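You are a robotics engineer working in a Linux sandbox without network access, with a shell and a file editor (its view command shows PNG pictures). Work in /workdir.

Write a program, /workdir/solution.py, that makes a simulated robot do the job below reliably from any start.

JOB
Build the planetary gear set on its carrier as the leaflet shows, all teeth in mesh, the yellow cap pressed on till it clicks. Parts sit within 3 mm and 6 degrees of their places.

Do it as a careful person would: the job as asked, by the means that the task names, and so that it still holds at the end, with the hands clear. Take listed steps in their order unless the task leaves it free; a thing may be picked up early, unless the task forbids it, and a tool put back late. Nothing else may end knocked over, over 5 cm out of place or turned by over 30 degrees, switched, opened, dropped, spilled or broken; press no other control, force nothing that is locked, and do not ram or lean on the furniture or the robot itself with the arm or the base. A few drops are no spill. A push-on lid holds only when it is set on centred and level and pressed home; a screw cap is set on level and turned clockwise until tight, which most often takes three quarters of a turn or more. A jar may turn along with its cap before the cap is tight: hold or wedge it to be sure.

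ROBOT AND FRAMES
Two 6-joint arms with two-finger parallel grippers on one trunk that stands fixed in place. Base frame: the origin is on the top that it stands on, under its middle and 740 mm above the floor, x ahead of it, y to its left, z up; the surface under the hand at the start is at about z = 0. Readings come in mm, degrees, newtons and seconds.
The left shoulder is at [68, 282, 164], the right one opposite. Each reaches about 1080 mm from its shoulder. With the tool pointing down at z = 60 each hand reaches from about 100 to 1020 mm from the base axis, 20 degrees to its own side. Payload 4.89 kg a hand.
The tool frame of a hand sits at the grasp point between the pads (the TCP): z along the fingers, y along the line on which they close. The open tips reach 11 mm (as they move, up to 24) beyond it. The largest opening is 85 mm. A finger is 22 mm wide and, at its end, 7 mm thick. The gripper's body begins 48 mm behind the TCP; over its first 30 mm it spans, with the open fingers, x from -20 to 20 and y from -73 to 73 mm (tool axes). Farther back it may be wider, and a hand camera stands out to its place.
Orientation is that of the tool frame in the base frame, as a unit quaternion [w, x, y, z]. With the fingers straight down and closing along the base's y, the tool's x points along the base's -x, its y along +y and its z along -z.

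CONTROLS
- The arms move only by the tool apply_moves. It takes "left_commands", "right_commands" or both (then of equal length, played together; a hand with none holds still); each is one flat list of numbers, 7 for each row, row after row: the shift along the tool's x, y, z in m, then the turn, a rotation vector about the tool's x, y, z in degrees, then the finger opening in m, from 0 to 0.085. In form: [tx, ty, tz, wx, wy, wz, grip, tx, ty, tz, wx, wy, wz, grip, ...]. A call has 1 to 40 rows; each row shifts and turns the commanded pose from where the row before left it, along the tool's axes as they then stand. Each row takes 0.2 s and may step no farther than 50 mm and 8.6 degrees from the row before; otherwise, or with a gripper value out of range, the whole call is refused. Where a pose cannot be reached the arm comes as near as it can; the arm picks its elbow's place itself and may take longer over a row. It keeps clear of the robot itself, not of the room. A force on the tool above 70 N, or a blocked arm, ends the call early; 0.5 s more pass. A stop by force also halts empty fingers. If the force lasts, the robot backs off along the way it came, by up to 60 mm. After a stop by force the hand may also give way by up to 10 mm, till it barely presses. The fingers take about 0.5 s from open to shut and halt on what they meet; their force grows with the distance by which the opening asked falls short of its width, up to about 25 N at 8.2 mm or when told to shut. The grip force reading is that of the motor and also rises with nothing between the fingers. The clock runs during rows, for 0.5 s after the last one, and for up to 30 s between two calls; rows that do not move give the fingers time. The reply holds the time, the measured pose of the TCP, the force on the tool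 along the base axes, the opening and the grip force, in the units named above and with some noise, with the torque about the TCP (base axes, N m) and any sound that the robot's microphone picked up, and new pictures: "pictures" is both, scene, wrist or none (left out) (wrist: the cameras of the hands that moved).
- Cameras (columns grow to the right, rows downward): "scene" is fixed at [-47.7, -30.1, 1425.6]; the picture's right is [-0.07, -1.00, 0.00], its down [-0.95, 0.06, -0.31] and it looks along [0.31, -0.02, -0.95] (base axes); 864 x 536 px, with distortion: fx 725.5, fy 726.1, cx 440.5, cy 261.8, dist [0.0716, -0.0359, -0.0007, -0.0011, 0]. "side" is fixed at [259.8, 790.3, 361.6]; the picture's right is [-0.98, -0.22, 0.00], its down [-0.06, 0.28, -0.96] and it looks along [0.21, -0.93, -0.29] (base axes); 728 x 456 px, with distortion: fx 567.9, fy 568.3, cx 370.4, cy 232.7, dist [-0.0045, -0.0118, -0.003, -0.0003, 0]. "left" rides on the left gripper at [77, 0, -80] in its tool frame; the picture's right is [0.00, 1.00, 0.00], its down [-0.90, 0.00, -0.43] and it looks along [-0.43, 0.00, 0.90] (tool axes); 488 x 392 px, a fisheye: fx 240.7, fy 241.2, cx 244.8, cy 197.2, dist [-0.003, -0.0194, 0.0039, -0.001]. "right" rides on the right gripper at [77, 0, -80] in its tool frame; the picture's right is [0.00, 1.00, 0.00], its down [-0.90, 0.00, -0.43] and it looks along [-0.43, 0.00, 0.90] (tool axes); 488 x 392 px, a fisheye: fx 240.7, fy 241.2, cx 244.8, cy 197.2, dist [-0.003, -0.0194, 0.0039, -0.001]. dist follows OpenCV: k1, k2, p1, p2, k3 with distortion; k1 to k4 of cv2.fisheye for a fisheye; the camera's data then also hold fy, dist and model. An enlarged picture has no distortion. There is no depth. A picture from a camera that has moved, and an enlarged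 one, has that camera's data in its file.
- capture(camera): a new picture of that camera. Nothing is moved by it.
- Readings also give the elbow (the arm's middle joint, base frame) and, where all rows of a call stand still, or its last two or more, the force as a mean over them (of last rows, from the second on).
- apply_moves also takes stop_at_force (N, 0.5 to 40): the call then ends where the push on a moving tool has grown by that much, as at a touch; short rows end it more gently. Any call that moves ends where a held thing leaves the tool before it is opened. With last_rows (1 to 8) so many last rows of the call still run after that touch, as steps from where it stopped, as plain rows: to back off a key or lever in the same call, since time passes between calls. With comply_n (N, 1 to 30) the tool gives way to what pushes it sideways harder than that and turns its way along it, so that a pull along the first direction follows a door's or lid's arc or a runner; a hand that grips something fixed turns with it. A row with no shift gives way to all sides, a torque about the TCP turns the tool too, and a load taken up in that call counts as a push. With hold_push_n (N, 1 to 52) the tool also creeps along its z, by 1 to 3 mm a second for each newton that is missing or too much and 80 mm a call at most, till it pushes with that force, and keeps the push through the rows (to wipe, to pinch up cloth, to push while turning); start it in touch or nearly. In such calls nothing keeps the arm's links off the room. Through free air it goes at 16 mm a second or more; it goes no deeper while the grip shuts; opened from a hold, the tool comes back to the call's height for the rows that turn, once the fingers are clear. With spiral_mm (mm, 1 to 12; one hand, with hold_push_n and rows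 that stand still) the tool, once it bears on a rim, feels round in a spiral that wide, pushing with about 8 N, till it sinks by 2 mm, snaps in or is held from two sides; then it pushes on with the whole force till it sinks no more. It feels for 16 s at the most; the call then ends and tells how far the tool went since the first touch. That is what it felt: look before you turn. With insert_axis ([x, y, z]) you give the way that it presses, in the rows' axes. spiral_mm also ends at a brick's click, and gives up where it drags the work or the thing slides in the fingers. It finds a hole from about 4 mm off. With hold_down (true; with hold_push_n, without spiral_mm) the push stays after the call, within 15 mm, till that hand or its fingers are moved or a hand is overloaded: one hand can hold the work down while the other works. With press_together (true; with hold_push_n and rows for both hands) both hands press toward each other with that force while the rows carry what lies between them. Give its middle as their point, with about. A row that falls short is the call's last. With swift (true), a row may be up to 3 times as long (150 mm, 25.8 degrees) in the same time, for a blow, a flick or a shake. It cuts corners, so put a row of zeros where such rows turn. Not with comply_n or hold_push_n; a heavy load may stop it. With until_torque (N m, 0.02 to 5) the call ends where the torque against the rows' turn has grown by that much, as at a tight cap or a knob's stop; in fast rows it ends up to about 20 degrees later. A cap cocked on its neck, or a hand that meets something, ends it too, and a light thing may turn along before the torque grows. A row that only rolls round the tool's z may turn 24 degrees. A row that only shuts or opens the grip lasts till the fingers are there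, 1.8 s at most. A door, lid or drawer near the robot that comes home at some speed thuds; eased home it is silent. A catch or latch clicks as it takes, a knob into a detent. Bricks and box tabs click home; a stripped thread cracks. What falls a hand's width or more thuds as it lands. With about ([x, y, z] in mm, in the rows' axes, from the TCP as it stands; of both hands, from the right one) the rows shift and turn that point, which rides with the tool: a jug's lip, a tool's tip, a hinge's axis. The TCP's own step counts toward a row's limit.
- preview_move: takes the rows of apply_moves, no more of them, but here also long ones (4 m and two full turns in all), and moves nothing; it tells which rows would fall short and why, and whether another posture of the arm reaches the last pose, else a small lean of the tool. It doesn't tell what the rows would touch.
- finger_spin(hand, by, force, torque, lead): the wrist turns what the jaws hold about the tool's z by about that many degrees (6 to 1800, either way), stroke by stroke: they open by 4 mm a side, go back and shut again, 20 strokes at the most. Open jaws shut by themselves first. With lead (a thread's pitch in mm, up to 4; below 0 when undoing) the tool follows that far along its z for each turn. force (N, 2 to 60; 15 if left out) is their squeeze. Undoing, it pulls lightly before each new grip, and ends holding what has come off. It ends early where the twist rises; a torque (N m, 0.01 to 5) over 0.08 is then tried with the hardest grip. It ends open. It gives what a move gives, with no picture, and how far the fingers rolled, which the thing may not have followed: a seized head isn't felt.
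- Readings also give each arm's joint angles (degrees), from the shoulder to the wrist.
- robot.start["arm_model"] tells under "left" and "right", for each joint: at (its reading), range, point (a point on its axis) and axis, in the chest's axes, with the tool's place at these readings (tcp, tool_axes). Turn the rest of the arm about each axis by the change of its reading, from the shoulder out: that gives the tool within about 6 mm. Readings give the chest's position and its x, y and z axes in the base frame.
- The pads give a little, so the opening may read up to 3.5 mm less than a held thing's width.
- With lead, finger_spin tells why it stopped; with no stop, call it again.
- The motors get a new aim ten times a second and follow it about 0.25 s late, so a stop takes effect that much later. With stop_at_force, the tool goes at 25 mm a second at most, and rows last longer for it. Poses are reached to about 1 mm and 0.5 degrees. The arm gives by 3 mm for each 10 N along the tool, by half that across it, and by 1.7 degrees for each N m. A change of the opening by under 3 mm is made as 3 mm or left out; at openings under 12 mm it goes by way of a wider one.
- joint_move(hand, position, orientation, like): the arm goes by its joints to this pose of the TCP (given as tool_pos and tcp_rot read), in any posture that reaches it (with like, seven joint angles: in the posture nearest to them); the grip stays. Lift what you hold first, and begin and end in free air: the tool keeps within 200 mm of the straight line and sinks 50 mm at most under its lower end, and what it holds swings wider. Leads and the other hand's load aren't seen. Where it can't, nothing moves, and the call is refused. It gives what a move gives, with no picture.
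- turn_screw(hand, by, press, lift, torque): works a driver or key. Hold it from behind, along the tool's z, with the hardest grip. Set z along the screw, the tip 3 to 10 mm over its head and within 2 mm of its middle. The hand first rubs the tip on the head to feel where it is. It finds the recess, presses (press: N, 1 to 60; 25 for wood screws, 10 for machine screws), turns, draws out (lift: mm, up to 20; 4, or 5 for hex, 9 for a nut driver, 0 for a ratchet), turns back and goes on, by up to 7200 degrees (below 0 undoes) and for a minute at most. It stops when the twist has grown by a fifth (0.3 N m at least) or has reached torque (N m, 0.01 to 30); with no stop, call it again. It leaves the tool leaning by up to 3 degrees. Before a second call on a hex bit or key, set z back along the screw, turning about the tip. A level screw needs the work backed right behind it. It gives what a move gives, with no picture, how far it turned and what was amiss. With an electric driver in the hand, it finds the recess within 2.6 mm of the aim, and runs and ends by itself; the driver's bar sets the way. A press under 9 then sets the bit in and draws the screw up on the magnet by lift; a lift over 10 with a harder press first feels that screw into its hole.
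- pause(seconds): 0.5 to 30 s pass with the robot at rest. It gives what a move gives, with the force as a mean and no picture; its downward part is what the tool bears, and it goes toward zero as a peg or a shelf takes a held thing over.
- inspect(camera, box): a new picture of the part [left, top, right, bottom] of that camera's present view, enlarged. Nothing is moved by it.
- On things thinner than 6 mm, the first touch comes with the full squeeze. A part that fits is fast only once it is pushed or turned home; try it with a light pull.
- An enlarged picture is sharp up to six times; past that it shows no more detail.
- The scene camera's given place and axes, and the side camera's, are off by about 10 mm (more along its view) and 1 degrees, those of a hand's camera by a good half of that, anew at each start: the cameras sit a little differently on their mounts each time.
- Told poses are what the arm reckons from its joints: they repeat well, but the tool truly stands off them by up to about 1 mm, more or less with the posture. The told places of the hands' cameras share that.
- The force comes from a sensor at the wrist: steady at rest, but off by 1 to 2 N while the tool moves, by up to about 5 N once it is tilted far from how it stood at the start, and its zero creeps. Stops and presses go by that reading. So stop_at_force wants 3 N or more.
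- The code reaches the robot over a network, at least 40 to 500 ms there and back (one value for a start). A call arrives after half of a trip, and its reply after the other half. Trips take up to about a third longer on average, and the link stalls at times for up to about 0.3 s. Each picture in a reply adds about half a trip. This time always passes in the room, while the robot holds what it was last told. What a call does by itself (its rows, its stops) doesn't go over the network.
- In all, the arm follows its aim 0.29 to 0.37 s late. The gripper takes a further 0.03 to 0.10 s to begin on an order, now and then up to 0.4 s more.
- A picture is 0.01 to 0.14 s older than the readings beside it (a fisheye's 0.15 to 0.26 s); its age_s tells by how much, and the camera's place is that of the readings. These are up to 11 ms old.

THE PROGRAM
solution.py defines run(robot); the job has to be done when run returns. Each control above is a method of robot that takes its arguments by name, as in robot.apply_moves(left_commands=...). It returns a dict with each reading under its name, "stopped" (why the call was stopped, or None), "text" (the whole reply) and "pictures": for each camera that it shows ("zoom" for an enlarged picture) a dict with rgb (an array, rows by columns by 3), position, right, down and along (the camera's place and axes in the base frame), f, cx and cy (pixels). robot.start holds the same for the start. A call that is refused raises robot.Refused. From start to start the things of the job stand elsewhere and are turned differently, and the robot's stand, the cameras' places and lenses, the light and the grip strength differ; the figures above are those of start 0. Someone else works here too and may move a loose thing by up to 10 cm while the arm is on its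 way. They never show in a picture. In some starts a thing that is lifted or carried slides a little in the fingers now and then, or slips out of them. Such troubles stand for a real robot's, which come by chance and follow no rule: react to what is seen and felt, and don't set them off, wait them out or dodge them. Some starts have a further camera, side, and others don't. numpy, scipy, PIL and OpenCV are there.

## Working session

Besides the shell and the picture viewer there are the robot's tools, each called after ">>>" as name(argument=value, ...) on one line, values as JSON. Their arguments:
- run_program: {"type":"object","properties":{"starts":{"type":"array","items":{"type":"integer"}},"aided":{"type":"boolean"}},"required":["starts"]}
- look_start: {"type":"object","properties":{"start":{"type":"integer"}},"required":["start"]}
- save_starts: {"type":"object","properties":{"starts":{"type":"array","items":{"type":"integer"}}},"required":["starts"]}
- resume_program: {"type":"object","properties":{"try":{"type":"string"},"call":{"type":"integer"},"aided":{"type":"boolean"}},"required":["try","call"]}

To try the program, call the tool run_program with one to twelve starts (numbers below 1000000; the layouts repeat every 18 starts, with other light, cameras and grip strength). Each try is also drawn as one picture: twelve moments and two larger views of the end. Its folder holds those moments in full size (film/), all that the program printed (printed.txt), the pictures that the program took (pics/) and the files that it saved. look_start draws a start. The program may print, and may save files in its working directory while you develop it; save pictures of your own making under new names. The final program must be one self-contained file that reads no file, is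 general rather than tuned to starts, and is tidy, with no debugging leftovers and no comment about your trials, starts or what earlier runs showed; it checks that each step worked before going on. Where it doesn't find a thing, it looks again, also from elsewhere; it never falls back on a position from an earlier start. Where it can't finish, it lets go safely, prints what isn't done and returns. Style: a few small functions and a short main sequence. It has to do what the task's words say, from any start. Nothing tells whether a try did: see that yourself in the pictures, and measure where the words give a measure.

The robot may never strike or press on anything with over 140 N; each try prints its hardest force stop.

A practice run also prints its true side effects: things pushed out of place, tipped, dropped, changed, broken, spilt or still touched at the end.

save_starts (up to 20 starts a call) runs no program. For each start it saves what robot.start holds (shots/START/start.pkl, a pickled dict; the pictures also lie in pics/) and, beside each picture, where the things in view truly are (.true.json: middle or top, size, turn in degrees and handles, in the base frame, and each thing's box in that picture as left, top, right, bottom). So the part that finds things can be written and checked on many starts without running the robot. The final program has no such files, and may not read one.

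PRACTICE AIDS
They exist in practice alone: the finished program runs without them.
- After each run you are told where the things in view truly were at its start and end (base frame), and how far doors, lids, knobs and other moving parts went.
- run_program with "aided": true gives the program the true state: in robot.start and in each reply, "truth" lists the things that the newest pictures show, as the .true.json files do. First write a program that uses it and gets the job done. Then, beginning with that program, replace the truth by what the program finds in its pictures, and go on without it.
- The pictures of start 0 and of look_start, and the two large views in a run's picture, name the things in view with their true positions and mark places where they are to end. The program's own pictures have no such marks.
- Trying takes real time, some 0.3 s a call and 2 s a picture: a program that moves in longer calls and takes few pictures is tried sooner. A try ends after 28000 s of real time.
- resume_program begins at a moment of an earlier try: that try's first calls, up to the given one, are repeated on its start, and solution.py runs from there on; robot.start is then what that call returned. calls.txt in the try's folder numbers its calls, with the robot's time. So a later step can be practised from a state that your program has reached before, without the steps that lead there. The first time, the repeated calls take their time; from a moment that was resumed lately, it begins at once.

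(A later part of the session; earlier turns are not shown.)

```bash
cd /workdir && cat src/f_cell.py src/e_plan.py
```

```text
# ---------------------------------------------------------------- keeping track of the work place

COUNTS = {shape: sum(step[0] is shape for step in STEPS) for shape, _, _ in STEPS}
FLAT, FREE = (5, 5, 1, 1, 1, 10), (5, 5, 4, 4, 4, 10)
SURE, LIKELY = 0.5, 0.3


class Cell:
    """Both arms, and all that is known about the things in front of them."""

    def __init__(self, robot):
        self.arms = [Arm(robot, side) for side in ('left', 'right')]
        self.fixtures, self.loose, self.fitted = {}, [], {}
        self.clutter, self.bumps, self.decoys, self.records = np.zeros((1, 3)), [], [], {}

    @property
    def carrier(self):
        return self.fixtures[CARRIER]

    @property
    def built(self):
        return [self.carrier, *self.fitted.values()]

    def things(self, but=None):
        return [t for t in (*self.fixtures.values(), *self.loose, *self.fitted.values()) if t is not but]

    def obstacles(self, but=None):
        return np.vstack([self.clutter, *self.bumps] + [thing.skin for thing in self.things(but)])

    def levels(self, place, reach=8):
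        """The heights at which something could rest within reach of a place."""
        tops = [12.0 * (abs(carry(inv(self.fixtures[BOARD].pose), place)[:2]) < BOARD.edges[:, :2].max(axis=0) + side * reach).all()
                for side in (-1, 1)]
        skin = np.vstack([thing.skin for thing in self.built])
        heights = skin[norm(skin[:, :2] - place[:2], axis=1) < reach, 2]
        return np.unique(np.r_[tops, 7 * np.round((heights + 1) / 7) - 1].round())

    def withdraw(self, but=None):
        """Takes the hands up and out of the way; tells whether they are there."""
        return all([arm.travel(arm.rest, self.obstacles()) for arm in self.arms if arm is not but and norm(arm.aim - arm.rest) > 10])

    def reaches(self, arm, *poses):
        self.withdraw(arm)
        return arm.reaches(*poses)

    def can_work(self, arm, tool):
        """Whether a hand can get to a pose and away from it, along the tool and straight up, with something to spare."""
        return self.reaches(arm, tool @ shift(z=-70), tool @ shift(z=5), shift(z=60) @ tool)

    def go(self, arm, goal, part=None, hold=None):
        """Moves one hand to a pose, with the other out of its way; a held part rides at its hold, the heavy ring slowly."""
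        load = () if part is None else (carry(hold, part.shape.skin), 14 if part.shape is RING else 40)
        if not (self.withdraw(arm) and arm.travel(goal, self.obstacles(part), *load)):
            raise Trouble('a hand was held up on its way')

    def look(self, arm, place, radius, but=None):
        return arm.look(place, radius, [t for t in self.things(but) if norm(t.middle - place) < 90 and t.shape.drums])

    def has_room(self, arm, pose):
        """Whether the open hand can be at a pose, well clear of everything."""
        hand, obstacles = Gripper(pose, 85), self.obstacles()
        return (arm.can_take(pose) and hand.lowest() > 20 and hand.room(obstacles, ahead=12) > 8
                and arm.wrist_room(pose, obstacles) > 10 and self.reaches(arm, pose))

    def overlook(self, place, distance, radius, arms=None):
        """A list with a picture of the surroundings of a place from high above, if a hand gets there."""
        for lean in (0, 15, 30, 45):
            for arm in sorted(arms or self.arms, key=lambda arm: norm(arm.base - place[:2])):
                pose = arm.viewpoint(arm.facing(place, 0) @ turn(Y, lean), place, distance, aside=0.15 * distance)
                if self.has_room(arm, pose):
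                    arm.grip = 85.0
                    self.go(arm, pose)
                    return [self.look(arm, place, radius) if radius < 120 else arm.look(place, radius)]
        return []

    def sweep(self, spread=0):
        """Pictures of the whole bench."""
        places = [(470 + spread, 440 + spread), (460 + spread, 130 - spread), (150 - spread, 110 + spread), (180, 380 + spread)]
        return [picture for arm in self.arms for x, y in places
                for picture in self.overlook(np.array([x, np.copysign(y, arm.base[1]), 0.0]), 420, 200, [arm])]

    def review(self):
        """Takes the recorded pictures anew and compares them with the old ones."""
        for before in self.records.values():
            arm, pose, place, radius = before.source
            arm.grip = 85.0
            self.go(arm, pose)
            view = arm.look(place, radius, self.built)
            view.compare(before, place, carry(self.fixtures[BOARD].pose, SOCKETS))
            shot('review', view); shot('before', before)  #dev
            yield view

    def is_free(self, shape, place, spread=0.0):
        """Whether a part could have its middle at a place: on the bench, and not in the robot or in another thing."""
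        x, y, _ = carry(inv(self.fixtures[LEAFLET].pose), place)
        others = [t for t in self.loose if (t.shape is RING) == (shape is RING)]
        others += [t for t in self.fitted.values() if (t.shape.hue, t.shape.period) == (shape.hue, shape.period)]
        return not (x > 0 and abs(y) < 240 or place[0] < -60 or abs(place[1]) > 700 or norm(place[:2]) < 70
                    or any(norm(place[:2] - arm.base) < 110 for arm in self.arms)
                    or norm(self.clutter - place * (1, 1, 0), axis=1).min() < 12
                    or any(norm((t.middle - place)[:2]) < 9 + spread * max(t.shape.size, shape.size) for t in others))

    def is_possible(self, shape, pose):
        """Whether a part could be at a pose without reaching into the bench or into what has been built."""
        skin = carry(pose, shape.skin[::3])
        return (self.is_free(shape, carry(pose, shape.middle)) and skin[:, 2].min() > -4 and
                sum(t.shape.contains(*carry(inv(t.pose), skin).T).mean() for t in self.built) < 0.2)

    def trust(self, place):
        """A weight that falls each time that something at this place has turned out not to be the part."""
        return 0.7 ** sum(norm((decoy - place)[:2]) < 20 for decoy in self.decoys)

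    def missing(self, shape):
        return COUNTS[shape] - sum(thing.shape is shape for thing in self.things())

    def candidates(self, views, shapes):
        """(score, shape, pose) of all that resembles a missing part of these kinds that stands upright, the clearest first."""
        def clearness(score, shape, pose):
            rivals = [other[0] for other in found if other[1] is not shape and norm((other[2] - pose)[:2, 3]) < 12]
            return score + min(0.15, score - max(rivals, default=0))

        found = [(score, shape, pose) for view in views for shape in shapes if self.missing(shape)
                 for score, pose in sightings(view, shape, self.levels) if score > 0.2 and self.is_possible(shape, pose)]
        return sorted(found, key=lambda sighting: -clearness(*sighting))

    def adopt(self, candidates, least):
        for score, shape, pose in candidates:
            if score > least and self.missing(shape) and self.is_free(shape, carry(pose, shape.middle), 0.35):
                log('adopt', shape.name, '%.2f' % score, desc(pose))  #dev
                self.loose.append(Thing(shape, pose))

    def free_spot(self, near):
        """A place on the bare bench, with room all round it, that is easy to reach."""
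        obstacles = self.obstacles()[::3, :2]
        spots = grid((250, -330, 0), 280 * X, 660 * Y, 20)
        room = np.array([norm(obstacles - spot[:2], axis=1).min() for spot in spots])
        reach = np.min([norm(spots[:, :2] - arm.base, axis=1) for arm in self.arms], axis=0)
        return spots[np.argmax(np.minimum(room, 100) - 0.1 * norm(spots - near, axis=1) - np.maximum(0, 330 - reach))]


def adjust(views, mount, carrier, heights):
    """Improves on a camera's mount and on the carrier's pose, from pictures of that; gives both, and how many pictures agree."""
    def mounted(view, mount):
        return View(view.rgb, view.pose @ mount, view.f, view.centre)

    def unpack(values):
        return shift(*values[:3]) @ turn(values[3:6]) @ mount, nudge(carrier, np.r_[values[6:9], 0, 0, values[9]])

    def errors(values):
        trial, pose = unpack(values)
        misses = [mounted(view, trial).project(carry(pose, points)) - pixels for view, points, pixels in marks]
        return np.r_[np.vstack(misses).ravel(), 3 * pose[2, 3]]

    fits = [best(refind([seen], CARRIER, shift(z=z) @ carrier, 25, (9, 9, 9, 3, 3, 3)) for z in heights)
            for seen in [mounted(view, mount) for view in views]]
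    least = min(0.9 * best(fits)[0], sorted(score for score, _ in fits)[-4])
    marks = [(view, *mounted(view, mount).outline(CARRIER, pose)[:2]) for view, (score, pose) in zip(views, fits) if score >= least]
    solution = least_squares(errors, least_squares(errors, np.zeros(10), loss='soft_l1').x, loss='cauchy')
    log('cal', np.array([s for s, _ in fits]), 'rms %.2f median %.2f' % (solution.fun.std(), np.median(abs(solution.fun))), unpack(solution.x)[0][:3, 3], spin_of(unpack(solution.x)[0]), desc(unpack(solution.x)[1]))  #dev
    return *unpack(solution.x), sum(score > LIKELY for score, _ in fits)


def calibrate(cell, arm):
    """Finds how the hand's camera sits on its mount, and where the carrier is for this arm, from six sides."""
    carrier, views = cell.carrier, []
    for heading, lean, roll, distance in ((0, 0, 0, 240), (-80, 10, 0, 215), (-40, -10, 15, 215),
                                          (0, 22, 0, 205), (40, 0, -15, 215), (80, -10, 0, 240)):
        pose = arm.facing(carrier.middle, heading) @ turn(X, roll) @ turn(Y, lean)
        cell.go(arm, arm.viewpoint(pose, carrier.middle, distance, 55))
        views.append(arm.look(carrier.middle, 105))
    for heights in (range(-27, 28, 6), (-4, 0, 4)):
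        arm.mount, carrier.pose, agreeing = adjust(views, arm.mount, carrier.pose, heights)
    if agreeing < 4:
        raise Trouble(f'the {arm.side} camera does not show the carrier well')
    arm.carrier, cell.records[CARRIER] = carrier.pose, arm.look(carrier.middle, 78)


def find_fixtures(cell, views):
    """Takes note of the carrier, of the board with the pins, and of the leaflet that stands behind them."""
    flats = [view.plan(0.4) for view in views]
    for shape in (CARRIER, BOARD, LEAFLET):
        found = [(score, pose) for view in views for score, pose in sightings(view, shape) if score > 0.22]
        if shape is LEAFLET:
            found = [(score, pose @ shift(y=y)) for score, pose in found for y in range(-240, 241, 20)
                     if 70 < (pose - cell.carrier.pose)[0, 3] < 400]
        score, pose = best([(0, None)] + [(sum(max(0.1, slide([flat], shape, pose, 15)[0]) - 0.1 for flat in flats), pose) for _, pose in found])
        log('fixture', shape.name, '%.2f' % score, desc(pose), len(found))  #dev
        if score < 0.3:
            return
        cell.fixtures[shape] = Thing(shape, pose)


def distinct(hints):
    """The places of (score, place) pairs, the best first, without those next to a better one."""
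    places = []
    for _, place in sorted(hints, key=lambda hint: -hint[0]):
        if all(norm((place - other)[:2]) > 25 for other in places):
            places.append(place)
    return places


def survey(cell):
    """Finds the carrier, the board and the leaflet, calibrates both cameras and finds the parts."""
    views = []
    for spread in (0, 70, -50):
        if len(cell.fixtures) < 3:
            views += cell.sweep(spread)
            find_fixtures(cell, views)
    if len(cell.fixtures) < 3:
        raise Trouble('did not find the carrier, the board with the pins and the leaflet')
    for arm in cell.arms[::-1]:
        calibrate(cell, arm)
    for view in views:
        view.pose = view.pose @ view.source[0].mount
    for shape in (BOARD, LEAFLET):
        thing = cell.fixtures[shape]
        thing.pose = best(refind([view], shape, thing.pose, 20, (9, 9, 0.1, 0.1, 0.1, 2)) for view in views)[1]
        log('fixture', shape.name, desc(thing.pose))  #dev
    cell.loose = [Thing(PIN, cell.fixtures[BOARD].pose @ shift(x, y, 3)) for x, y in PIN_HOLES]
    candidates = cell.candidates(views, COUNTS)
    cell.adopt(candidates, SURE)
    taken = np.vstack([bins(view, cell.things()) for view in views])
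    taken = taken[taken[:, 0] > cell.carrier.pose[0, 3] + 80]
    cell.clutter = np.vstack([WALL + cell.fixtures[LEAFLET].pose[0, 3] * X] + [taken + z * Z for z in (0, 30, 60, 90)])
    log('bins', len(taken), taken.min(axis=0, initial=9999), taken.max(axis=0, initial=-9999))  #dev
    cell.adopt(candidates, 0.35)
    for v in views: shot('sweep', v, [(t.shape, t.pose) for t in cell.things()])  #dev
    for shape in COUNTS:
        while cell.missing(shape):
            cell.loose.append(search(cell, shape, views) or search(cell, shape, cell.sweep(70)) or last_search(cell, shape))
    cell.records.update(enumerate(views))


def study(cell, shape, place, possible):
    """Finds out from two sides how a part lies near a place; gives a score and the pose."""
    radius, found = shape.size + 40, [(0, None)]
    for first in cell.overlook(place, max(200, 2.6 * radius), radius):
        arm = first.source[0]
        poses = [arm.aim @ shift(*aside) for aside in (70 * Y, -70 * Y, 70 * X, -70 * X)]
        cell.go(arm, next((pose for pose in poses if cell.has_room(arm, pose)), arm.aim))
        views = [first, cell.look(arm, place, radius)]
        found += any_way(views, shape, place, cell.levels(place, shape.size), possible)
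        s, p = best(found); log('study', shape.name, place, '%.2f' % s, desc(p) if s else ''); [shot('study', v, [(shape, p)] if s else []) for v in views]  #dev
    return best(found)


def pick_out(cell, shape, hints, allowed, least=0.2):
    """Studies the best of some (score, place) hints at a part of this kind; gives the part, if it is in an allowed pose, or None."""
    places = distinct([(score * cell.trust(place), place) for score, place in hints if cell.is_free(shape, place, 0.25)])
    log('hints', [p.round() for p in places[:6]])  #dev
    found = [(least, None)]
    for place in places[:6]:
        score, pose = study(cell, shape, place, lambda pose: allowed(pose) and cell.is_possible(shape, pose))
        if score:
            found.append((score * cell.trust(carry(pose, shape.middle)) ** 0.5, Thing(shape, pose, least=0.55 * score)))
        if best(found)[0] > 0.34:
            break
        cell.decoys.append(place)
    return best(found)[1]


def likenesses(cell, shape, views, allowed):
    """(score, place) of what looks like an upright part of this kind in an allowed pose."""
    return [(score, carry(pose, shape.middle)) for score, _, pose in cell.candidates(views, [shape]) if allowed(pose)]


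def search(cell, shape, views):
    """Finds a part of this kind that lies on the bench, starting from pictures of that; or gives None."""
    def on_bench(pose):
        return carry(pose, shape.skin)[:, 2].min() < 17

    hints = [patch for view in views for patch in patches(view, shape.hue, cell.things()) if shape is not RING]
    return pick_out(cell, shape, hints + likenesses(cell, shape, views, on_bench), on_bench)


def last_search(cell, shape):
    part = search(cell, shape, cell.sweep(-50))
    if not part:
        raise Trouble(f'found no {shape.name}')
    return part


def news(cell, views):
    """(score, place) of whatever has turned up on the bench or on the carrier, from compared pictures, the carrier's first."""
    above = np.vstack([grid((-70, -70, z), 140 * X, 140 * Y, 4) for z in range(38, min(100, 39 + 6 * len(cell.fitted)), 8)])
    above = carry(cell.carrier.pose, above)
    places = np.vstack([grid((-60, -700, 11), 850 * X, 1400 * Y, 4), above[freshness(views[:1], above) > 0]])
    return [(value, place) for value, place in zip(freshness(views, places), places) if value > 0.2]


def recover(cell, part):
    """Finds a part that was lost sight of: where it lay at first, by what has changed since then, or by a new search."""
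    def is_new(pose):
        return freshness(views, carry(pose, shape.skin[::9])).mean() > 0.22

    def is_at_origin(pose):
        return norm(carry(pose, shape.middle) - origin.middle) < 25

    shape, origin, views = part.shape, Thing(part.shape, part.origin), list(cell.review())
    moved = np.nanmean(np.concatenate([[1], *[view.sample(view.changed, origin.skin) for view in views]])) > 0.35
    log('origin changed', moved, 'trust %.2f' % cell.trust(origin.middle))  #dev
    hints = news(cell, views) + likenesses(cell, shape, views, is_new)
    found = (not moved and pick_out(cell, shape, [(1, origin.middle)], is_at_origin, least=0.3) or pick_out(cell, shape, hints, is_new)
             or search(cell, shape, cell.sweep(70)) or pick_out(cell, shape, hints, is_new) or last_search(cell, shape))
    part.pose, part.least = found.pose, found.least


# ---------------------------------------------------------------- choosing how to hold a part

def cheapest(options, surcharge):
    """Goes through (cost, option) pairs by rising total cost; the surcharge is only reckoned when it matters."""
    heap = [(cost, k, False, option) for k, (cost, option) in enumerate(options)]
    heapq.heapify(heap)
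    while heap:
        cost, k, final, option = heapq.heappop(heap)
        if final:
            yield cost, option
        elif np.isfinite(extra := surcharge(option)):
            heapq.heappush(heap, (cost + extra, k, True, option))


def crowding(arm, tool, width, obstacles, floor=0.0):
    """A cost that grows as the open fingers get near to something, and is infinite where they or the wrist would touch it."""
    hand = Gripper(tool, width, width + 2 * GAP)
    if hand.lowest() < floor + 0.9 or Gripper(tool, width).lowest(first=4) < floor + 6:
        return np.inf
    room = hand.room(obstacles, most=10)
    if room < 1 or any(arm.wrist_room(tool @ shift(z=-back), obstacles) < 10 for back in (0, 70)):
        return np.inf
    return 6 * (1 - room / 10) ** 2


def pad_settings(shape, grip, lean):
    """(cost, tool pose in the part's frame) of the ways to put the pads on a stretch of a part with this lean of the tool."""
    (width, deep, end), sine, cosine = grip, abs(np.sin(np.radians(lean))) + 1e-6, np.cos(np.radians(lean))
    frame = shift(0, shape.wall, end) @ turn(X, 180 * (deep > end))
    beyond, heft = max(0, abs(lean) - 60) / 7, 12 + 90 * sine * (shape is SUN)
    for across in (0, -4, 4, -7, 7) if lean else (0,):
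        for depth in np.arange(abs(end - deep) - 1.7 - (11 + across) * sine, 14 if shape is RING else 3.9, -2.5):
            contact = min(depth, (11 - across) / sine) + min(beyond / cosine, (11 + across) / sine)
            yield (4 * shape.grips.index(grip) + abs(lean) / 16 + abs(across) / 7 + heft / contact,
                   frame @ shift(z=-depth) @ DOWN @ turn(Y, lean) @ shift(-across * np.sign(lean), 0, beyond - tip_length(width)))


def releases(arm, hold, width, targets, obstacles):
    """(cost, tool pose) of the ways to set a part, held at a pose in the tool, to one of its targets; the best first."""
    local = carry(inv(targets[0]), obstacles)
    obstacles = obstacles[(norm(local[:, :2], axis=1) > width / 2 + 1) & (norm(local, axis=1) < 500)]
    tools = [tool for tool in targets @ inv(hold) if tilt_of(tool) > 120 and arm.can_take(tool)]
    options = [((arm.heading(tool) / 90) ** 2 + (180 - tilt_of(tool)) / 16, tool) for tool in tools]
    return cheapest(options, lambda tool: crowding(arm, tool, width, obstacles))


def grasps(arms, part, targets, obstacles):
    """(arm, width, tool pose) of the ways to take a part so that it can go to one of its targets; the best first."""
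    shape, floor = part.shape, part.skin[:, 2].min()
    sides = {PLATE: np.arange(45, 360, 90), RING: np.arange(0, 360, 15)}.get(shape)
    leans = range(-88, 89, 8) if sides is None else (0,)
    settings = {(grip, lean): found for grip in shape.grips for lean in leans if (found := list(pad_settings(shape, grip, lean)))}
    options = []
    for pose in [part.pose] + [shape.reverse(part.pose)] * (shape is PIN):
        for side in np.arange(0, 360, 10) + bearing_of(pose[2, :2]) if sides is None else sides:
            turned = pose @ turn(Z, side)
            for (grip, lean), found in settings.items():
                rough = turned @ found[0][1]
                for arm in [arm for arm in arms if tilt_of(rough) > 120 and arm.can_take(rough)]:
                    cost = (180 - tilt_of(rough)) / 16 + (arm.heading(rough) / 90) ** 2 + norm(pose[:2, 3] - arm.base) / 100
                    options += [(cost + extra, (arm, grip[0], turned @ tool, pose, (arm, grip, lean, k)))
                                for k, (extra, tool) in enumerate(found)]
    near, at_target = obstacles[norm(obstacles[:, :2] - part.pose[:2, 3], axis=1) < 500], {}

    def surcharge(option):
        arm, width, tool, pose, setting = option
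        cost = crowding(arm, tool, width, near, floor) if at_target.get(setting) != np.inf else np.inf
        if np.isfinite(cost) and setting not in at_target:
            at_target[setting] = next(releases(arm, inv(tool) @ pose, width, targets, obstacles), (np.inf,))[0]
        return cost + at_target.get(setting, 0)

    return (option[:4] for _, option in cheapest(options, surcharge))
```

```bash
cd /workdir && cat src/a_geometry.py src/b_shapes.py src/d_arm.py
```

```text
"""Builds the planetary gear set of the leaflet on its carrier.

Every part is found by fitting a model of its edges to the pictures, is measured again in the
fingers, lowered into its place by feel and then checked. Lengths are in mm, angles in degrees,
and a pose is a 4 x 4 matrix in the base frame.
"""
import heapq
import itertools
import re
from functools import cached_property

import cv2
import numpy as np
from numpy.linalg import inv, norm
from scipy.optimize import least_squares
from scipy.spatial.distance import cdist
from scipy.spatial.transform import Rotation

X, Y, Z = np.eye(3)


# ---------------------------------------------------------------- poses

def shift(x=0.0, y=0.0, z=0.0):
    pose = np.eye(4)
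    pose[:3, 3] = x, y, z
    return pose


def turn(axis, degrees=1.0):
    pose = np.eye(4)
    pose[:3, :3] = Rotation.from_rotvec(np.multiply(axis, degrees), degrees=True).as_matrix()
    return pose


def carry(pose, points):
    return points @ pose[:3, :3].T + pose[:3, 3]


def spin_of(pose):
    return Rotation.from_matrix(pose[:3, :3]).as_rotvec(degrees=True)


def tilt_of(pose):
    return np.degrees(np.arccos(np.clip(pose[2, 2], -1, 1)))


def bearing_of(vector):
    return np.degrees(np.arctan2(vector[1], vector[0]))


def wrap(angle, period=360.0):
    return (angle + period / 2) % period - period / 2


def nudge(pose, step):
    """The pose, shifted by step[:3] and turned about its own origin by step[3:] (outer axes)."""
    return shift(*pose[:3, 3] + step[:3]) @ turn(step[3:]) @ shift(*-pose[:3, 3]) @ pose


def upright(pose):
    """The pose with its tilt taken out."""
    axis = np.cross(pose[:3, 2], Z)
    return nudge(pose, np.r_[0, 0, 0, axis / (norm(axis) + 1e-12) * tilt_of(pose)])


# ---------------------------------------------------------------- models of the things

SIGHT_STEPS = np.geomspace(0.7, 90, 22)
# Colours: the hue, how far it may be off, and the least saturation.
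ORANGE, YELLOW, RED = (32, 22, 0.4), (53, 17, 0.45), (-3, 19, 0.27)
BLUE, PALE_BLUE, GAUDY = (219, 19, 0.34), (219, 19, 0.2), (0, 999, 0.62)


def circle(r, z, x=0.0, y=0.0):
    """Edge points of a circle, as rows of place and direction."""
    a = np.linspace(0, 2 * np.pi, int(np.clip(3 * r, 20, 96)), endpoint=False)
    return np.c_[x + r * np.cos(a), y + r * np.sin(a), z + 0 * a, -np.sin(a), np.cos(a), 0 * a]


def line(*corners, step=2.5):
    """Edge points along straight lines from corner to corner."""
    rows = []
    for a, b in zip(np.array(corners[:-1], float), np.array(corners[1:], float)):
        count = max(1, round(norm(b - a) / step))
        points = a + np.outer(np.arange(count) + 0.5, (b - a) / count)
        rows.append(np.hstack([points, 0 * points + (b - a) / norm(b - a)]))
    return np.vstack(rows)


def around(count, *edges):
    """The edges, repeated evenly round the z axis."""
    rows = np.vstack(edges)
    turns = [turn(Z, 360 * k / count) for k in range(count)]
    return np.vstack([np.c_[carry(t, rows[:, :3]), carry(t, rows[:, 3:])] for t in turns])


def toothing(count, root, tip, low, high):
    """What shows of a gear's teeth: their ends from below, their tips from the side, their ridges from above."""
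    ends = [((root, 1.8, low), (tip, 0.7, low)), ((tip, 0.6, low + 1), (tip, 0.6, high - 1)), ((root, 0.6, high), (tip, 0.25, high))]
    return [around(count, *[line(*np.array(pair) * (1, s, 1), step=step) for s in (-1, 1)])
            for pair, step in zip(ends, (1.3, 3, 1.3))]


def grid(corner, one, other, step):
    """Points all over the parallelogram that two sides span from a corner."""
    a, b = (np.linspace(0, 1, int(norm(side) / step) + 2) for side in (one, other))
    return (corner + a[:, None, None] * one + b[:, None] * other).reshape(-1, 3)


class Shape:
    """A thing in its own frame, with z along its axis and the origin in its foot.

    drums: (bore radius, outer radius, from z, to z) of the round bodies that it consists of
    edges: what a camera sees of it, besides the drums' outlines and its teeth
    body: further points of its surface
    hue, paint: the range of its colour, and points at which that shows
    grips: (width, z to which the fingers may reach, z of the free end) of the stretches by which it may be taken
    wall: how far from the axis these lie
    side: the tilt of the axis when it lies on its side
    period: the turn about its axis after which it looks the same, None for a round thing
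    """

    def __init__(self, name, drums, edges, teeth=(), body=(), hue=None, paint=None, grips=(), wall=0, side=None, period=None):
        self.name, self.drums, self.edges, self.teeth = name, drums, np.vstack(edges), teeth
        self.hue, self.paint, self.grips, self.wall, self.side, self.period = hue, paint, grips, wall, side, period
        walls = [circle(r, z) for _, r, low, high in drums for z in np.linspace(low, high, int((high - low) / 4) + 2)]
        self.skin = np.vstack([rows[:, :3] for rows in (self.edges, *teeth, *walls, *body)])
        self.height = self.edges[:, 2].max()
        self.middle = Z * self.height / 2
        self.size = norm((self.skin if drums else self.edges[:, :3]) - self.middle, axis=1).max()

    def reverse(self, pose):
        """The pose, turned end for end."""
        return pose @ shift(z=self.height) @ turn(X, 180)

    def teeth_from(self, eye):
        return self.teeth[np.digitize((eye[2] - self.teeth[1][:, 2].mean()) / (norm(eye[:2]) + 1e-9), (-0.75, 0.75))]

    def seen_from(self, eye, teeth):
        """The edge points that an eye at this place in the thing's frame can see."""
        rows = [self.edges] + ([self.teeth_from(eye)] if teeth and self.teeth else [])
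        for _, r, low, high in self.drums:
            if norm(eye[:2]) > max(2 * r, abs(eye[2]) / 4) and high - low > 4:
                for side in (-1, 1):
                    a = np.arctan2(eye[1], eye[0]) + side * np.arccos(r / norm(eye[:2]))
                    rows.append(line(*[(r * np.cos(a), r * np.sin(a), z) for z in (low, high)]))
        rows = np.vstack(rows)
        return rows[~self.hides(rows[:, :3], eye)]

    def contains(self, x, y, z):
        r, inside = np.sqrt(x * x + y * y), np.zeros(z.shape, bool)
        for bore, outer, low, high in self.drums:
            inside |= (r > 1.02 * bore) & (r < outer - 0.15) & (z > low + 0.1) & (z < high - 0.1)
        return inside

    def hides(self, points, eye):
        """Which of the points lie behind the thing's body."""
        rays = (eye - points) / norm(eye - points, axis=1, keepdims=True)
        return self.contains(*points.T[:, None] + rays.T[:, None] * SIGHT_STEPS[:, None]).any(axis=0)


PITCH = 40
WALL = grid((195, -900, 0), 1800 * Y, 700 * Z, 30)  # behind the foot of the leaflet
PIN_HOLES = [(62, y) for y in (-81, -27, 27, 81)]
SOCKETS = np.vstack([circle(r, 12, x, y) for _, y in PIN_HOLES for x, r in ((62, 2), (0, 3), (0, 9))])[:, :3]
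SLOPE = np.array([0.53, 0, 0.85])
HALF_ARM = [(17.5, 15, 6), (44, 12.6, 6), (49.5, 10, 6), (52, 4.5, 6)]

CARRIER = Shape('carrier', [(7.25, 57.1, 30, 34), (0, 68, 6, 30)],
                [circle(7.25, 34), circle(57.1, 34), circle(67.2, 30),
                 around(4, circle(6.15, 34, PITCH), circle(4.7, 6.7, 63, 63), line((70, -66, 6), (70, 66, 6), step=8))],
                body=[grid((-70, -70, 6), 140 * X, 140 * Y, 6), *[circle(r, 34) for r in range(12, 57, 6)]],
                hue=PALE_BLUE, paint=around(4, line((54, 66, 6), (66, 54, 6))), period=90)
BOARD = Shape('board', [],
              [line((102, 113, 12), (-102, 113, 12), (-102, -113, 12), (102, -113, 12), (102, 113, 12), step=5),
               circle(7, 12, -68, 69), *[circle(12.3, 12, 0, y) for _, y in PIN_HOLES], *[circle(5.7, 12, *xy) for xy in PIN_HOLES]],
              body=[grid((-102, -113, 12), 204 * X, 226 * Y, 4), *[circle(4, 21, 0, y) for _, y in PIN_HOLES]])
LEAFLET = Shape('leaflet', [], [line(210 * Y + 60 * SLOPE, 210 * Y, -210 * Y, -210 * Y + 60 * SLOPE, step=3)],
                body=[grid(-220 * Y, 440 * Y, 305 * SLOPE, 9), *[grid(220 * s * Y, 305 * SLOPE, 30 * X, 12) for s in (-1, 1)],
                      *[grid(220 * s * Y, 190 * X, 5 * Z, 12) for s in (-1, 1)]])
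PIN = Shape('pin', [(0, 5, 1.3, 44.7)], [circle(3.7, 46), circle(5, 44.7), circle(3.7, 0), circle(5, 1.3)],
            grips=[(10, 21.5, 45)], side=90)
BUSH = Shape('bush', [(5.3, 11, 0, 3), (5.3, 7.6, 3, 23.6)],
             [circle(5.3, 24.5), circle(6.7, 24.5), circle(7.6, 23.6), circle(11, 3), circle(11, 0), circle(5.6, 0)],
             hue=ORANGE, paint=np.vstack([circle(9.3, 1.5), circle(6.5, 22)]),
             grips=[(15.2, 3.5, 23.6), (22, 18.5, 0)], side=99)
RING = Shape('ring gear', [(63.1, 68.2, 0, 17)], [circle(68.2, 17), circle(63.1, 17), circle(68.2, 0)],
             teeth=toothing(48, 62.6, 58.4, 0, 17), grips=[(10.5, -0.2, 17)], wall=63, period=7.5)
PLANET = Shape('planet gear', [(7.85, 16.8, 0, 14), (7.85, 13, 14, 21)],
               [circle(9, 22), circle(7.85, 21), circle(12.5, 22), circle(13, 14), circle(16.8, 14),
                circle(16.8, 0), circle(9, 0)], teeth=toothing(16, 17.3, 21.9, 0, 14),
               grips=[(26, 14, 21.5), (43, -4, 13), (43, 18, 0)], side=90, period=22.5)
SUN = Shape('sun gear', [(0, 6, 1, 10), (0, 11.4, 10, 13), (0, 16.8, 13, 27), (0, 11, 27, 34), (0, 8.3, 34, 57), (0, 7, 57, 71)],
            [circle(7, 71), circle(11, 34), circle(11, 27), circle(16.8, 27), circle(16.8, 13), circle(11.4, 10), circle(5.2, 0)],
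            teeth=toothing(16, 17.3, 21.9, 13, 27),
            grips=[(16.6, 37.3, 57)], side=109, period=22.5)
PLATE = Shape('carrier plate', [],
              [circle(9.9, 6), around(4, circle(6.4, 6, PITCH), line(*HALF_ARM, *[(x, -y, z) for x, y, z in HALF_ARM[::-1]]))],
              body=[around(4, line((0, 0, 0), (50, 0, 0)))], hue=BLUE, paint=around(4, line((13, 0, 6), (31, 0, 6))),
              grips=[(59.5, -0.5, 6)], period=90)
BEARING = Shape('bearing', [(8.5, 17.5, 0.6, 9.4)],
                [circle(9.1, 10), circle(16.8, 10), circle(10.9, 9.8), circle(15.1, 9.8), circle(17.5, 0.6)],
                hue=RED, paint=circle(13, 9.8), grips=[(35, -0.5, 10)])
CAP = Shape('cap', [(7.3, 10.1, 0, 16.1), (0, 7.6, 7, 16.1)],
            [circle(9, 17), circle(10.1, 16.1), circle(10.1, 14), circle(10.1, 0.2), circle(7.3, 0)],
            hue=YELLOW, paint=np.vstack([circle(8.7, 2), circle(8.2, 14)]), grips=[(20.2, 1.3, 16), (20.2, 16, 0)], side=90)

# The leaflet's steps: the part, its place on the carrier, and how high over that it first meets the others.
ON_PINS = [(PITCH, 0), (0, PITCH), (-PITCH, 0), (0, -PITCH)]
STEPS = [*[(PIN, shift(x, y, 23), 11) for x, y in ON_PINS], *[(BUSH, shift(x, y, 34), 35) for x, y in ON_PINS],
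         (RING, shift(z=30), 8), *[(PLANET, shift(x, y, 37), 32) for x, y in ON_PINS], (SUN, shift(z=24), 14),
         (PLATE, shift(z=59), 37), (BEARING, shift(z=65), 31), (CAP, shift(z=82.5), 14)]


class Thing:
    """A thing of the job, where it was first and last seen, and the score that it takes to recognise it there."""

    def __init__(self, shape, pose, least=None):
        self.shape, self.pose, self.least = shape, pose, least or (0.47 if shape in (PIN, RING) else 0.62)
        self.origin = pose

    @property
    def middle(self):
        return carry(self.pose, self.shape.middle)

    @property
    def skin(self):
        return carry(self.pose, self.shape.skin)

    def hides(self, points, eye):
        return self.shape.hides(carry(inv(self.pose), points), carry(inv(self.pose), eye))


# ---------------------------------------------------------------- the arms

DOWN = turn(Y, 180)
GAP = 4.0


class Trouble(Exception):
    """A step did not come out as it should."""


def tip_length(opening):
    """How far the fingertips reach beyond the tool's origin."""
    return np.interp(opening, [20, 25, 35, 45, 55, 70, 85], [24, 23.6, 22.7, 21.4, 19.8, 15.9, 10.7])


class Gripper:
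    """The hand at a pose as a set of boxes, with the fingers anywhere between two openings."""

    def __init__(self, pose, shut, opened=0.0, load=None):
        tip, inner, outer = tip_length(shut), shut / 2, max(shut, opened) / 2
        finger = [(11, outer + 8, tip - 8, tip), (11, outer + 14, tip - 37, tip - 8),
                  (18, outer + 32, tip - 55, tip - 37), (20, 73, -85, tip - 55)]
        boxes = [((-x, s * inner, back), (x, s * y, front)) for x, y, back, front in finger for s in (-1, 1)]
        boxes += [((-20, -45, -85), (20, 45, -48)), ((-60, -45, -150), (45, 45, -78)),
                  ((45, -22, -125), (102, 22, -70)), ((-60, -60, -300), (60, 60, -150))]
        if load is not None:
            boxes.append((load.min(axis=0), load.max(axis=0)))
        boxes = np.array(boxes, float)
        self.pose, self.centres, self.halves = pose, boxes.mean(axis=1), abs(boxes[:, 1] - boxes[:, 0]) / 2

    def lowest(self, first=0):
        return (carry(self.pose, self.centres)[:, 2] - self.halves @ abs(self.pose[2, :3]))[first:].min()

    def room(self, points, ahead=0.8, most=20.0):
        """The gap across the tool to the nearest of the points that lie level with a box or just ahead of it."""
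        local = carry(inv(self.pose), points)
        local = local[(abs(local[:, :2]) < 160).all(axis=1) & (local[:, 2] < (self.centres + self.halves)[:, 2].max() + ahead)]
        gaps = abs(local[:, None] - self.centres) - self.halves
        return norm(np.maximum(gaps[gaps[..., 2] < ahead][:, :2], 0), axis=1).min(initial=most)

    def hides(self, points, eye):
        """Which of the points lie behind a finger, or next to its outline, as seen from the eye."""
        start, rays = carry(inv(self.pose), eye), (points - eye) @ self.pose[:3, :3] + 1e-9
        ends = [(self.centres[:6] + s * (self.halves[:6] + 0.6) - start) / rays[:, None] for s in (-1, 1)]
        enter, leave = np.minimum(*ends).max(axis=2), np.maximum(*ends).min(axis=2)
        return ((enter < leave) & (enter < 1.03)).any(axis=1)


class Arm:
    """One arm with its gripper and its camera."""

    def __init__(self, robot, side):
        self.robot, self.side = robot, side
        self.clicked = False
        self.note(robot.start)
        self.aim, self.grip = self.pose, 85.0
        self.shoulder = np.add(robot.start['arm_model'][side]['point'][0], robot.start['chest position'])
        self.base = self.shoulder[:2]
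        self.lens = robot.start['pictures'][side]
        self.camera, self.mount = inv(self.pose) @ camera_pose(self.lens), np.eye(4)
        self.rest = shift(self.base[0] + 400, self.base[1], 340) @ DOWN

    def note(self, reply):
        self.reply, self.opening = reply, reply[self.side + '_opening']
        self.force = np.array(reply[self.side + '_wrist_force'], float)  #dev
        self.clicked |= bool(re.search('heard.*(click|snap)', reply['text']))
        self.pose = shift(*reply[self.side + '_tool_pos'])
        self.pose[:3, :3] = Rotation.from_quat(np.roll(reply[self.side + '_tcp_rot'], -1)).as_matrix()

    def rows(self, poses):
        steps = [inv(a) @ b for a, b in zip([self.aim, *poses], poses)]
        return {self.side + '_commands': [float(v) for s in steps for v in (*s[:3, 3] / 1000, *spin_of(s), self.grip / 1000)]}

    def reaches(self, *poses):
        text = self.robot.preview_move(**self.rows(poses))['text']
        log('   preview', text[:150]) if 'short' in text else None  #dev
        return 'short' not in text

    def move(self, *goals, step=40.0, still=1, **options):
        """Goes straight from goal to goal; tells whether it got there without being stopped."""
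        poses = [self.aim]
        for goal in goals:
            start, way, spin = poses[-1], goal[:3, 3] - poses[-1][:3, 3], spin_of(goal @ inv(poses[-1]))
            count = int(max(norm(way) / step, norm(spin) / 8)) + 1
            poses += [nudge(start, np.r_[way, spin] * (k + 1) / count) for k in range(count)]
        poses = poses[1:] + poses[-1:] * still
        for k in range(0, len(poses), 40):
            begin, batch = self.aim, poses[k:k + 40]
            self.note(self.robot.apply_moves(**self.rows(batch), **options))
            self.aim = batch[-1]
            miss = np.r_[self.pose[:3, 3] - self.aim[:3, 3], spin_of(self.pose @ inv(self.aim))]
            log('   %s t%.0f' % (self.side[0], self.reply['time_s']), self.pose[:3, 3], 'miss', miss, 'F', self.force, 'M', self.reply[self.side + '_moment'], 'open', self.opening, self.reply[self.side + '_gripper_force'], self.reply['stopped'] or '', odd(self.reply))  #dev
            if self.reply['stopped'] or norm(miss) > 4 + 0.02 * norm(self.aim[:3, 3] - begin[:3, 3]):
                self.aim = self.pose
                return False
        return True

    def settle(self):
        """In free air, lets the reckoned aim follow where the hand really is."""
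        self.aim = nudge(self.aim, 0.5 * np.r_[self.pose[:3, 3] - self.aim[:3, 3], spin_of(self.pose @ inv(self.aim))])

        self.grip = float(np.clip(opening, 0, 85))
        self.move(still=4)

    def look(self, place, radius, screens=()):
        """An enlarged picture of what lies within a radius of a place."""
        x, y, z = carry(inv(self.pose @ self.camera @ self.mount), place)
        height, width = self.lens['rgb'].shape[:2]
        half = min(self.lens['f'] * np.arctan(radius / norm([x, y, z])), 150)
        middle = self.lens['f'] * np.arctan2(np.hypot(x, y), z) * np.array([x, y]) / (np.hypot(x, y) + 1e-9)
        middle = np.clip(middle + (self.lens['cx'], self.lens['cy']), half, (width - 1 - half, height - 1 - half))
        view = enlarge(self.robot, self.side, (*middle - half, *middle + half), self.mount)
        view.screens, view.source = [Gripper(self.pose, self.opening), *screens], (self, self.pose, place, radius)
        return view

    def heading(self, pose):
        """How far the hand is turned about the vertical from facing away from the arm's base."""
        return wrap(bearing_of(upright(pose @ DOWN)[:3, 0]) - bearing_of(pose[:2, 3] - self.base))

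    def facing(self, place, heading):
        """The pose at a place with the fingers straight down and this heading."""
        return shift(*place) @ turn(Z, heading + bearing_of(place[:2] - self.base)) @ DOWN

    def viewpoint(self, pose, place, distance, aside=0.0):
        """The tool pose, turned like this one, at which the camera has a place this far ahead along the tool."""
        pose = shift(*place - pose[:3, 3]) @ pose
        return pose @ shift(*aside * X - self.camera[:3, 3] - distance * Z)

    def can_take(self, pose):
        """Whether the wrist keeps well within its range, and far enough from the base, at this pose."""
        return 225 < norm(carry(pose, -242 * Z)[:2] - self.base) < 800 and abs(self.heading(pose)) < 135

    def wrist_room(self, pose, obstacles):
        """The gap between the three wrist joints and the bench, the obstacles or the shoulder, with the tool at a pose."""
        last, side = carry(pose, -242 * Z), np.sign(self.base[1])
        pan = bearing_of(last[:2] - self.base) + side * np.degrees(np.arcsin(min(1, 134 / norm(last[:2] - self.base))))
        across = turn(Z, pan)[:3, 1]
        middle = last + 100 * np.cross(across, pose[:3, 2]) / norm(np.cross(across, pose[:3, 2]))
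        joints = np.array([last, middle, middle + 127 * side * across])
        return min(joints[:, 2].min() - 80, cdist(joints, obstacles).min() - 65, norm(joints[2] - self.shoulder) - 147)

    def route(self, goal, height):
        """Poses that lead from the aim up to a height, across round the arm's base, and to just over the goal."""
        ends = [shift(z=max(0, height - pose[2, 3])) @ pose for pose in (self.aim, goal)]
        headings = [self.heading(pose) for pose in ends]
        leans = [spin_of(inv(self.facing(pose[:3, 3], h)) @ pose) for pose, h in zip(ends, headings)]
        nearest = min(260, *[norm(pose[:2, 3] - self.base) for pose in ends])
        way = ends[1][:3, 3] - ends[0][:3, 3]
        count = int(max(norm(way) / 36, (abs(headings[1] - headings[0]) + norm(leans[1] - leans[0])) / 7)) + 2
        poses = []
        for t in np.linspace(0, 1, count):
            place = ends[0][:3, 3] + t * way
            place[:2] = self.base + (place[:2] - self.base) * max(1, nearest / norm(place[:2] - self.base))
            poses.append(self.facing(place, np.interp(t, (0, 1), headings)) @ turn(leans[0] + t * (leans[1] - leans[0])))
        return poses

    def clear_route(self, goal, obstacles, load):
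        """The lowest route to the goal that clears the obstacles, or None."""
        for height in max(min(self.aim[2, 3], 190), goal[2, 3]) + np.arange(0, 400, 20):
            poses = self.route(goal, min(height, 420))
            hands = [Gripper(pose, min(self.grip, self.opening), max(self.grip, self.opening), load) for pose in poses]
            if all(hand.lowest() > 15 and hand.room(obstacles, ahead=10) > 6 and self.wrist_room(hand.pose, obstacles) > 0 for hand in hands):
                return poses

    def travel(self, goal, obstacles, load=None, step=40.0):
        """Goes to the goal, if need be away from its base first and by way of its place of rest; tells whether it got there."""
        for detour in (False, True):
            if detour:
                outward = self.aim[:2, 3] - self.base
                self.move(shift(*60 * outward / norm(outward), 60) @ self.aim, step=8, stop_at_force=10)
                self.move(*self.route(self.rest, self.rest[2, 3]), step=step)
            if poses := self.clear_route(goal, obstacles, load):
                arrived = self.move(*poses, goal, step=step, still=2)
                self.settle()
                if arrived or self.reply['stopped']:
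                    return arrived
        return False
```

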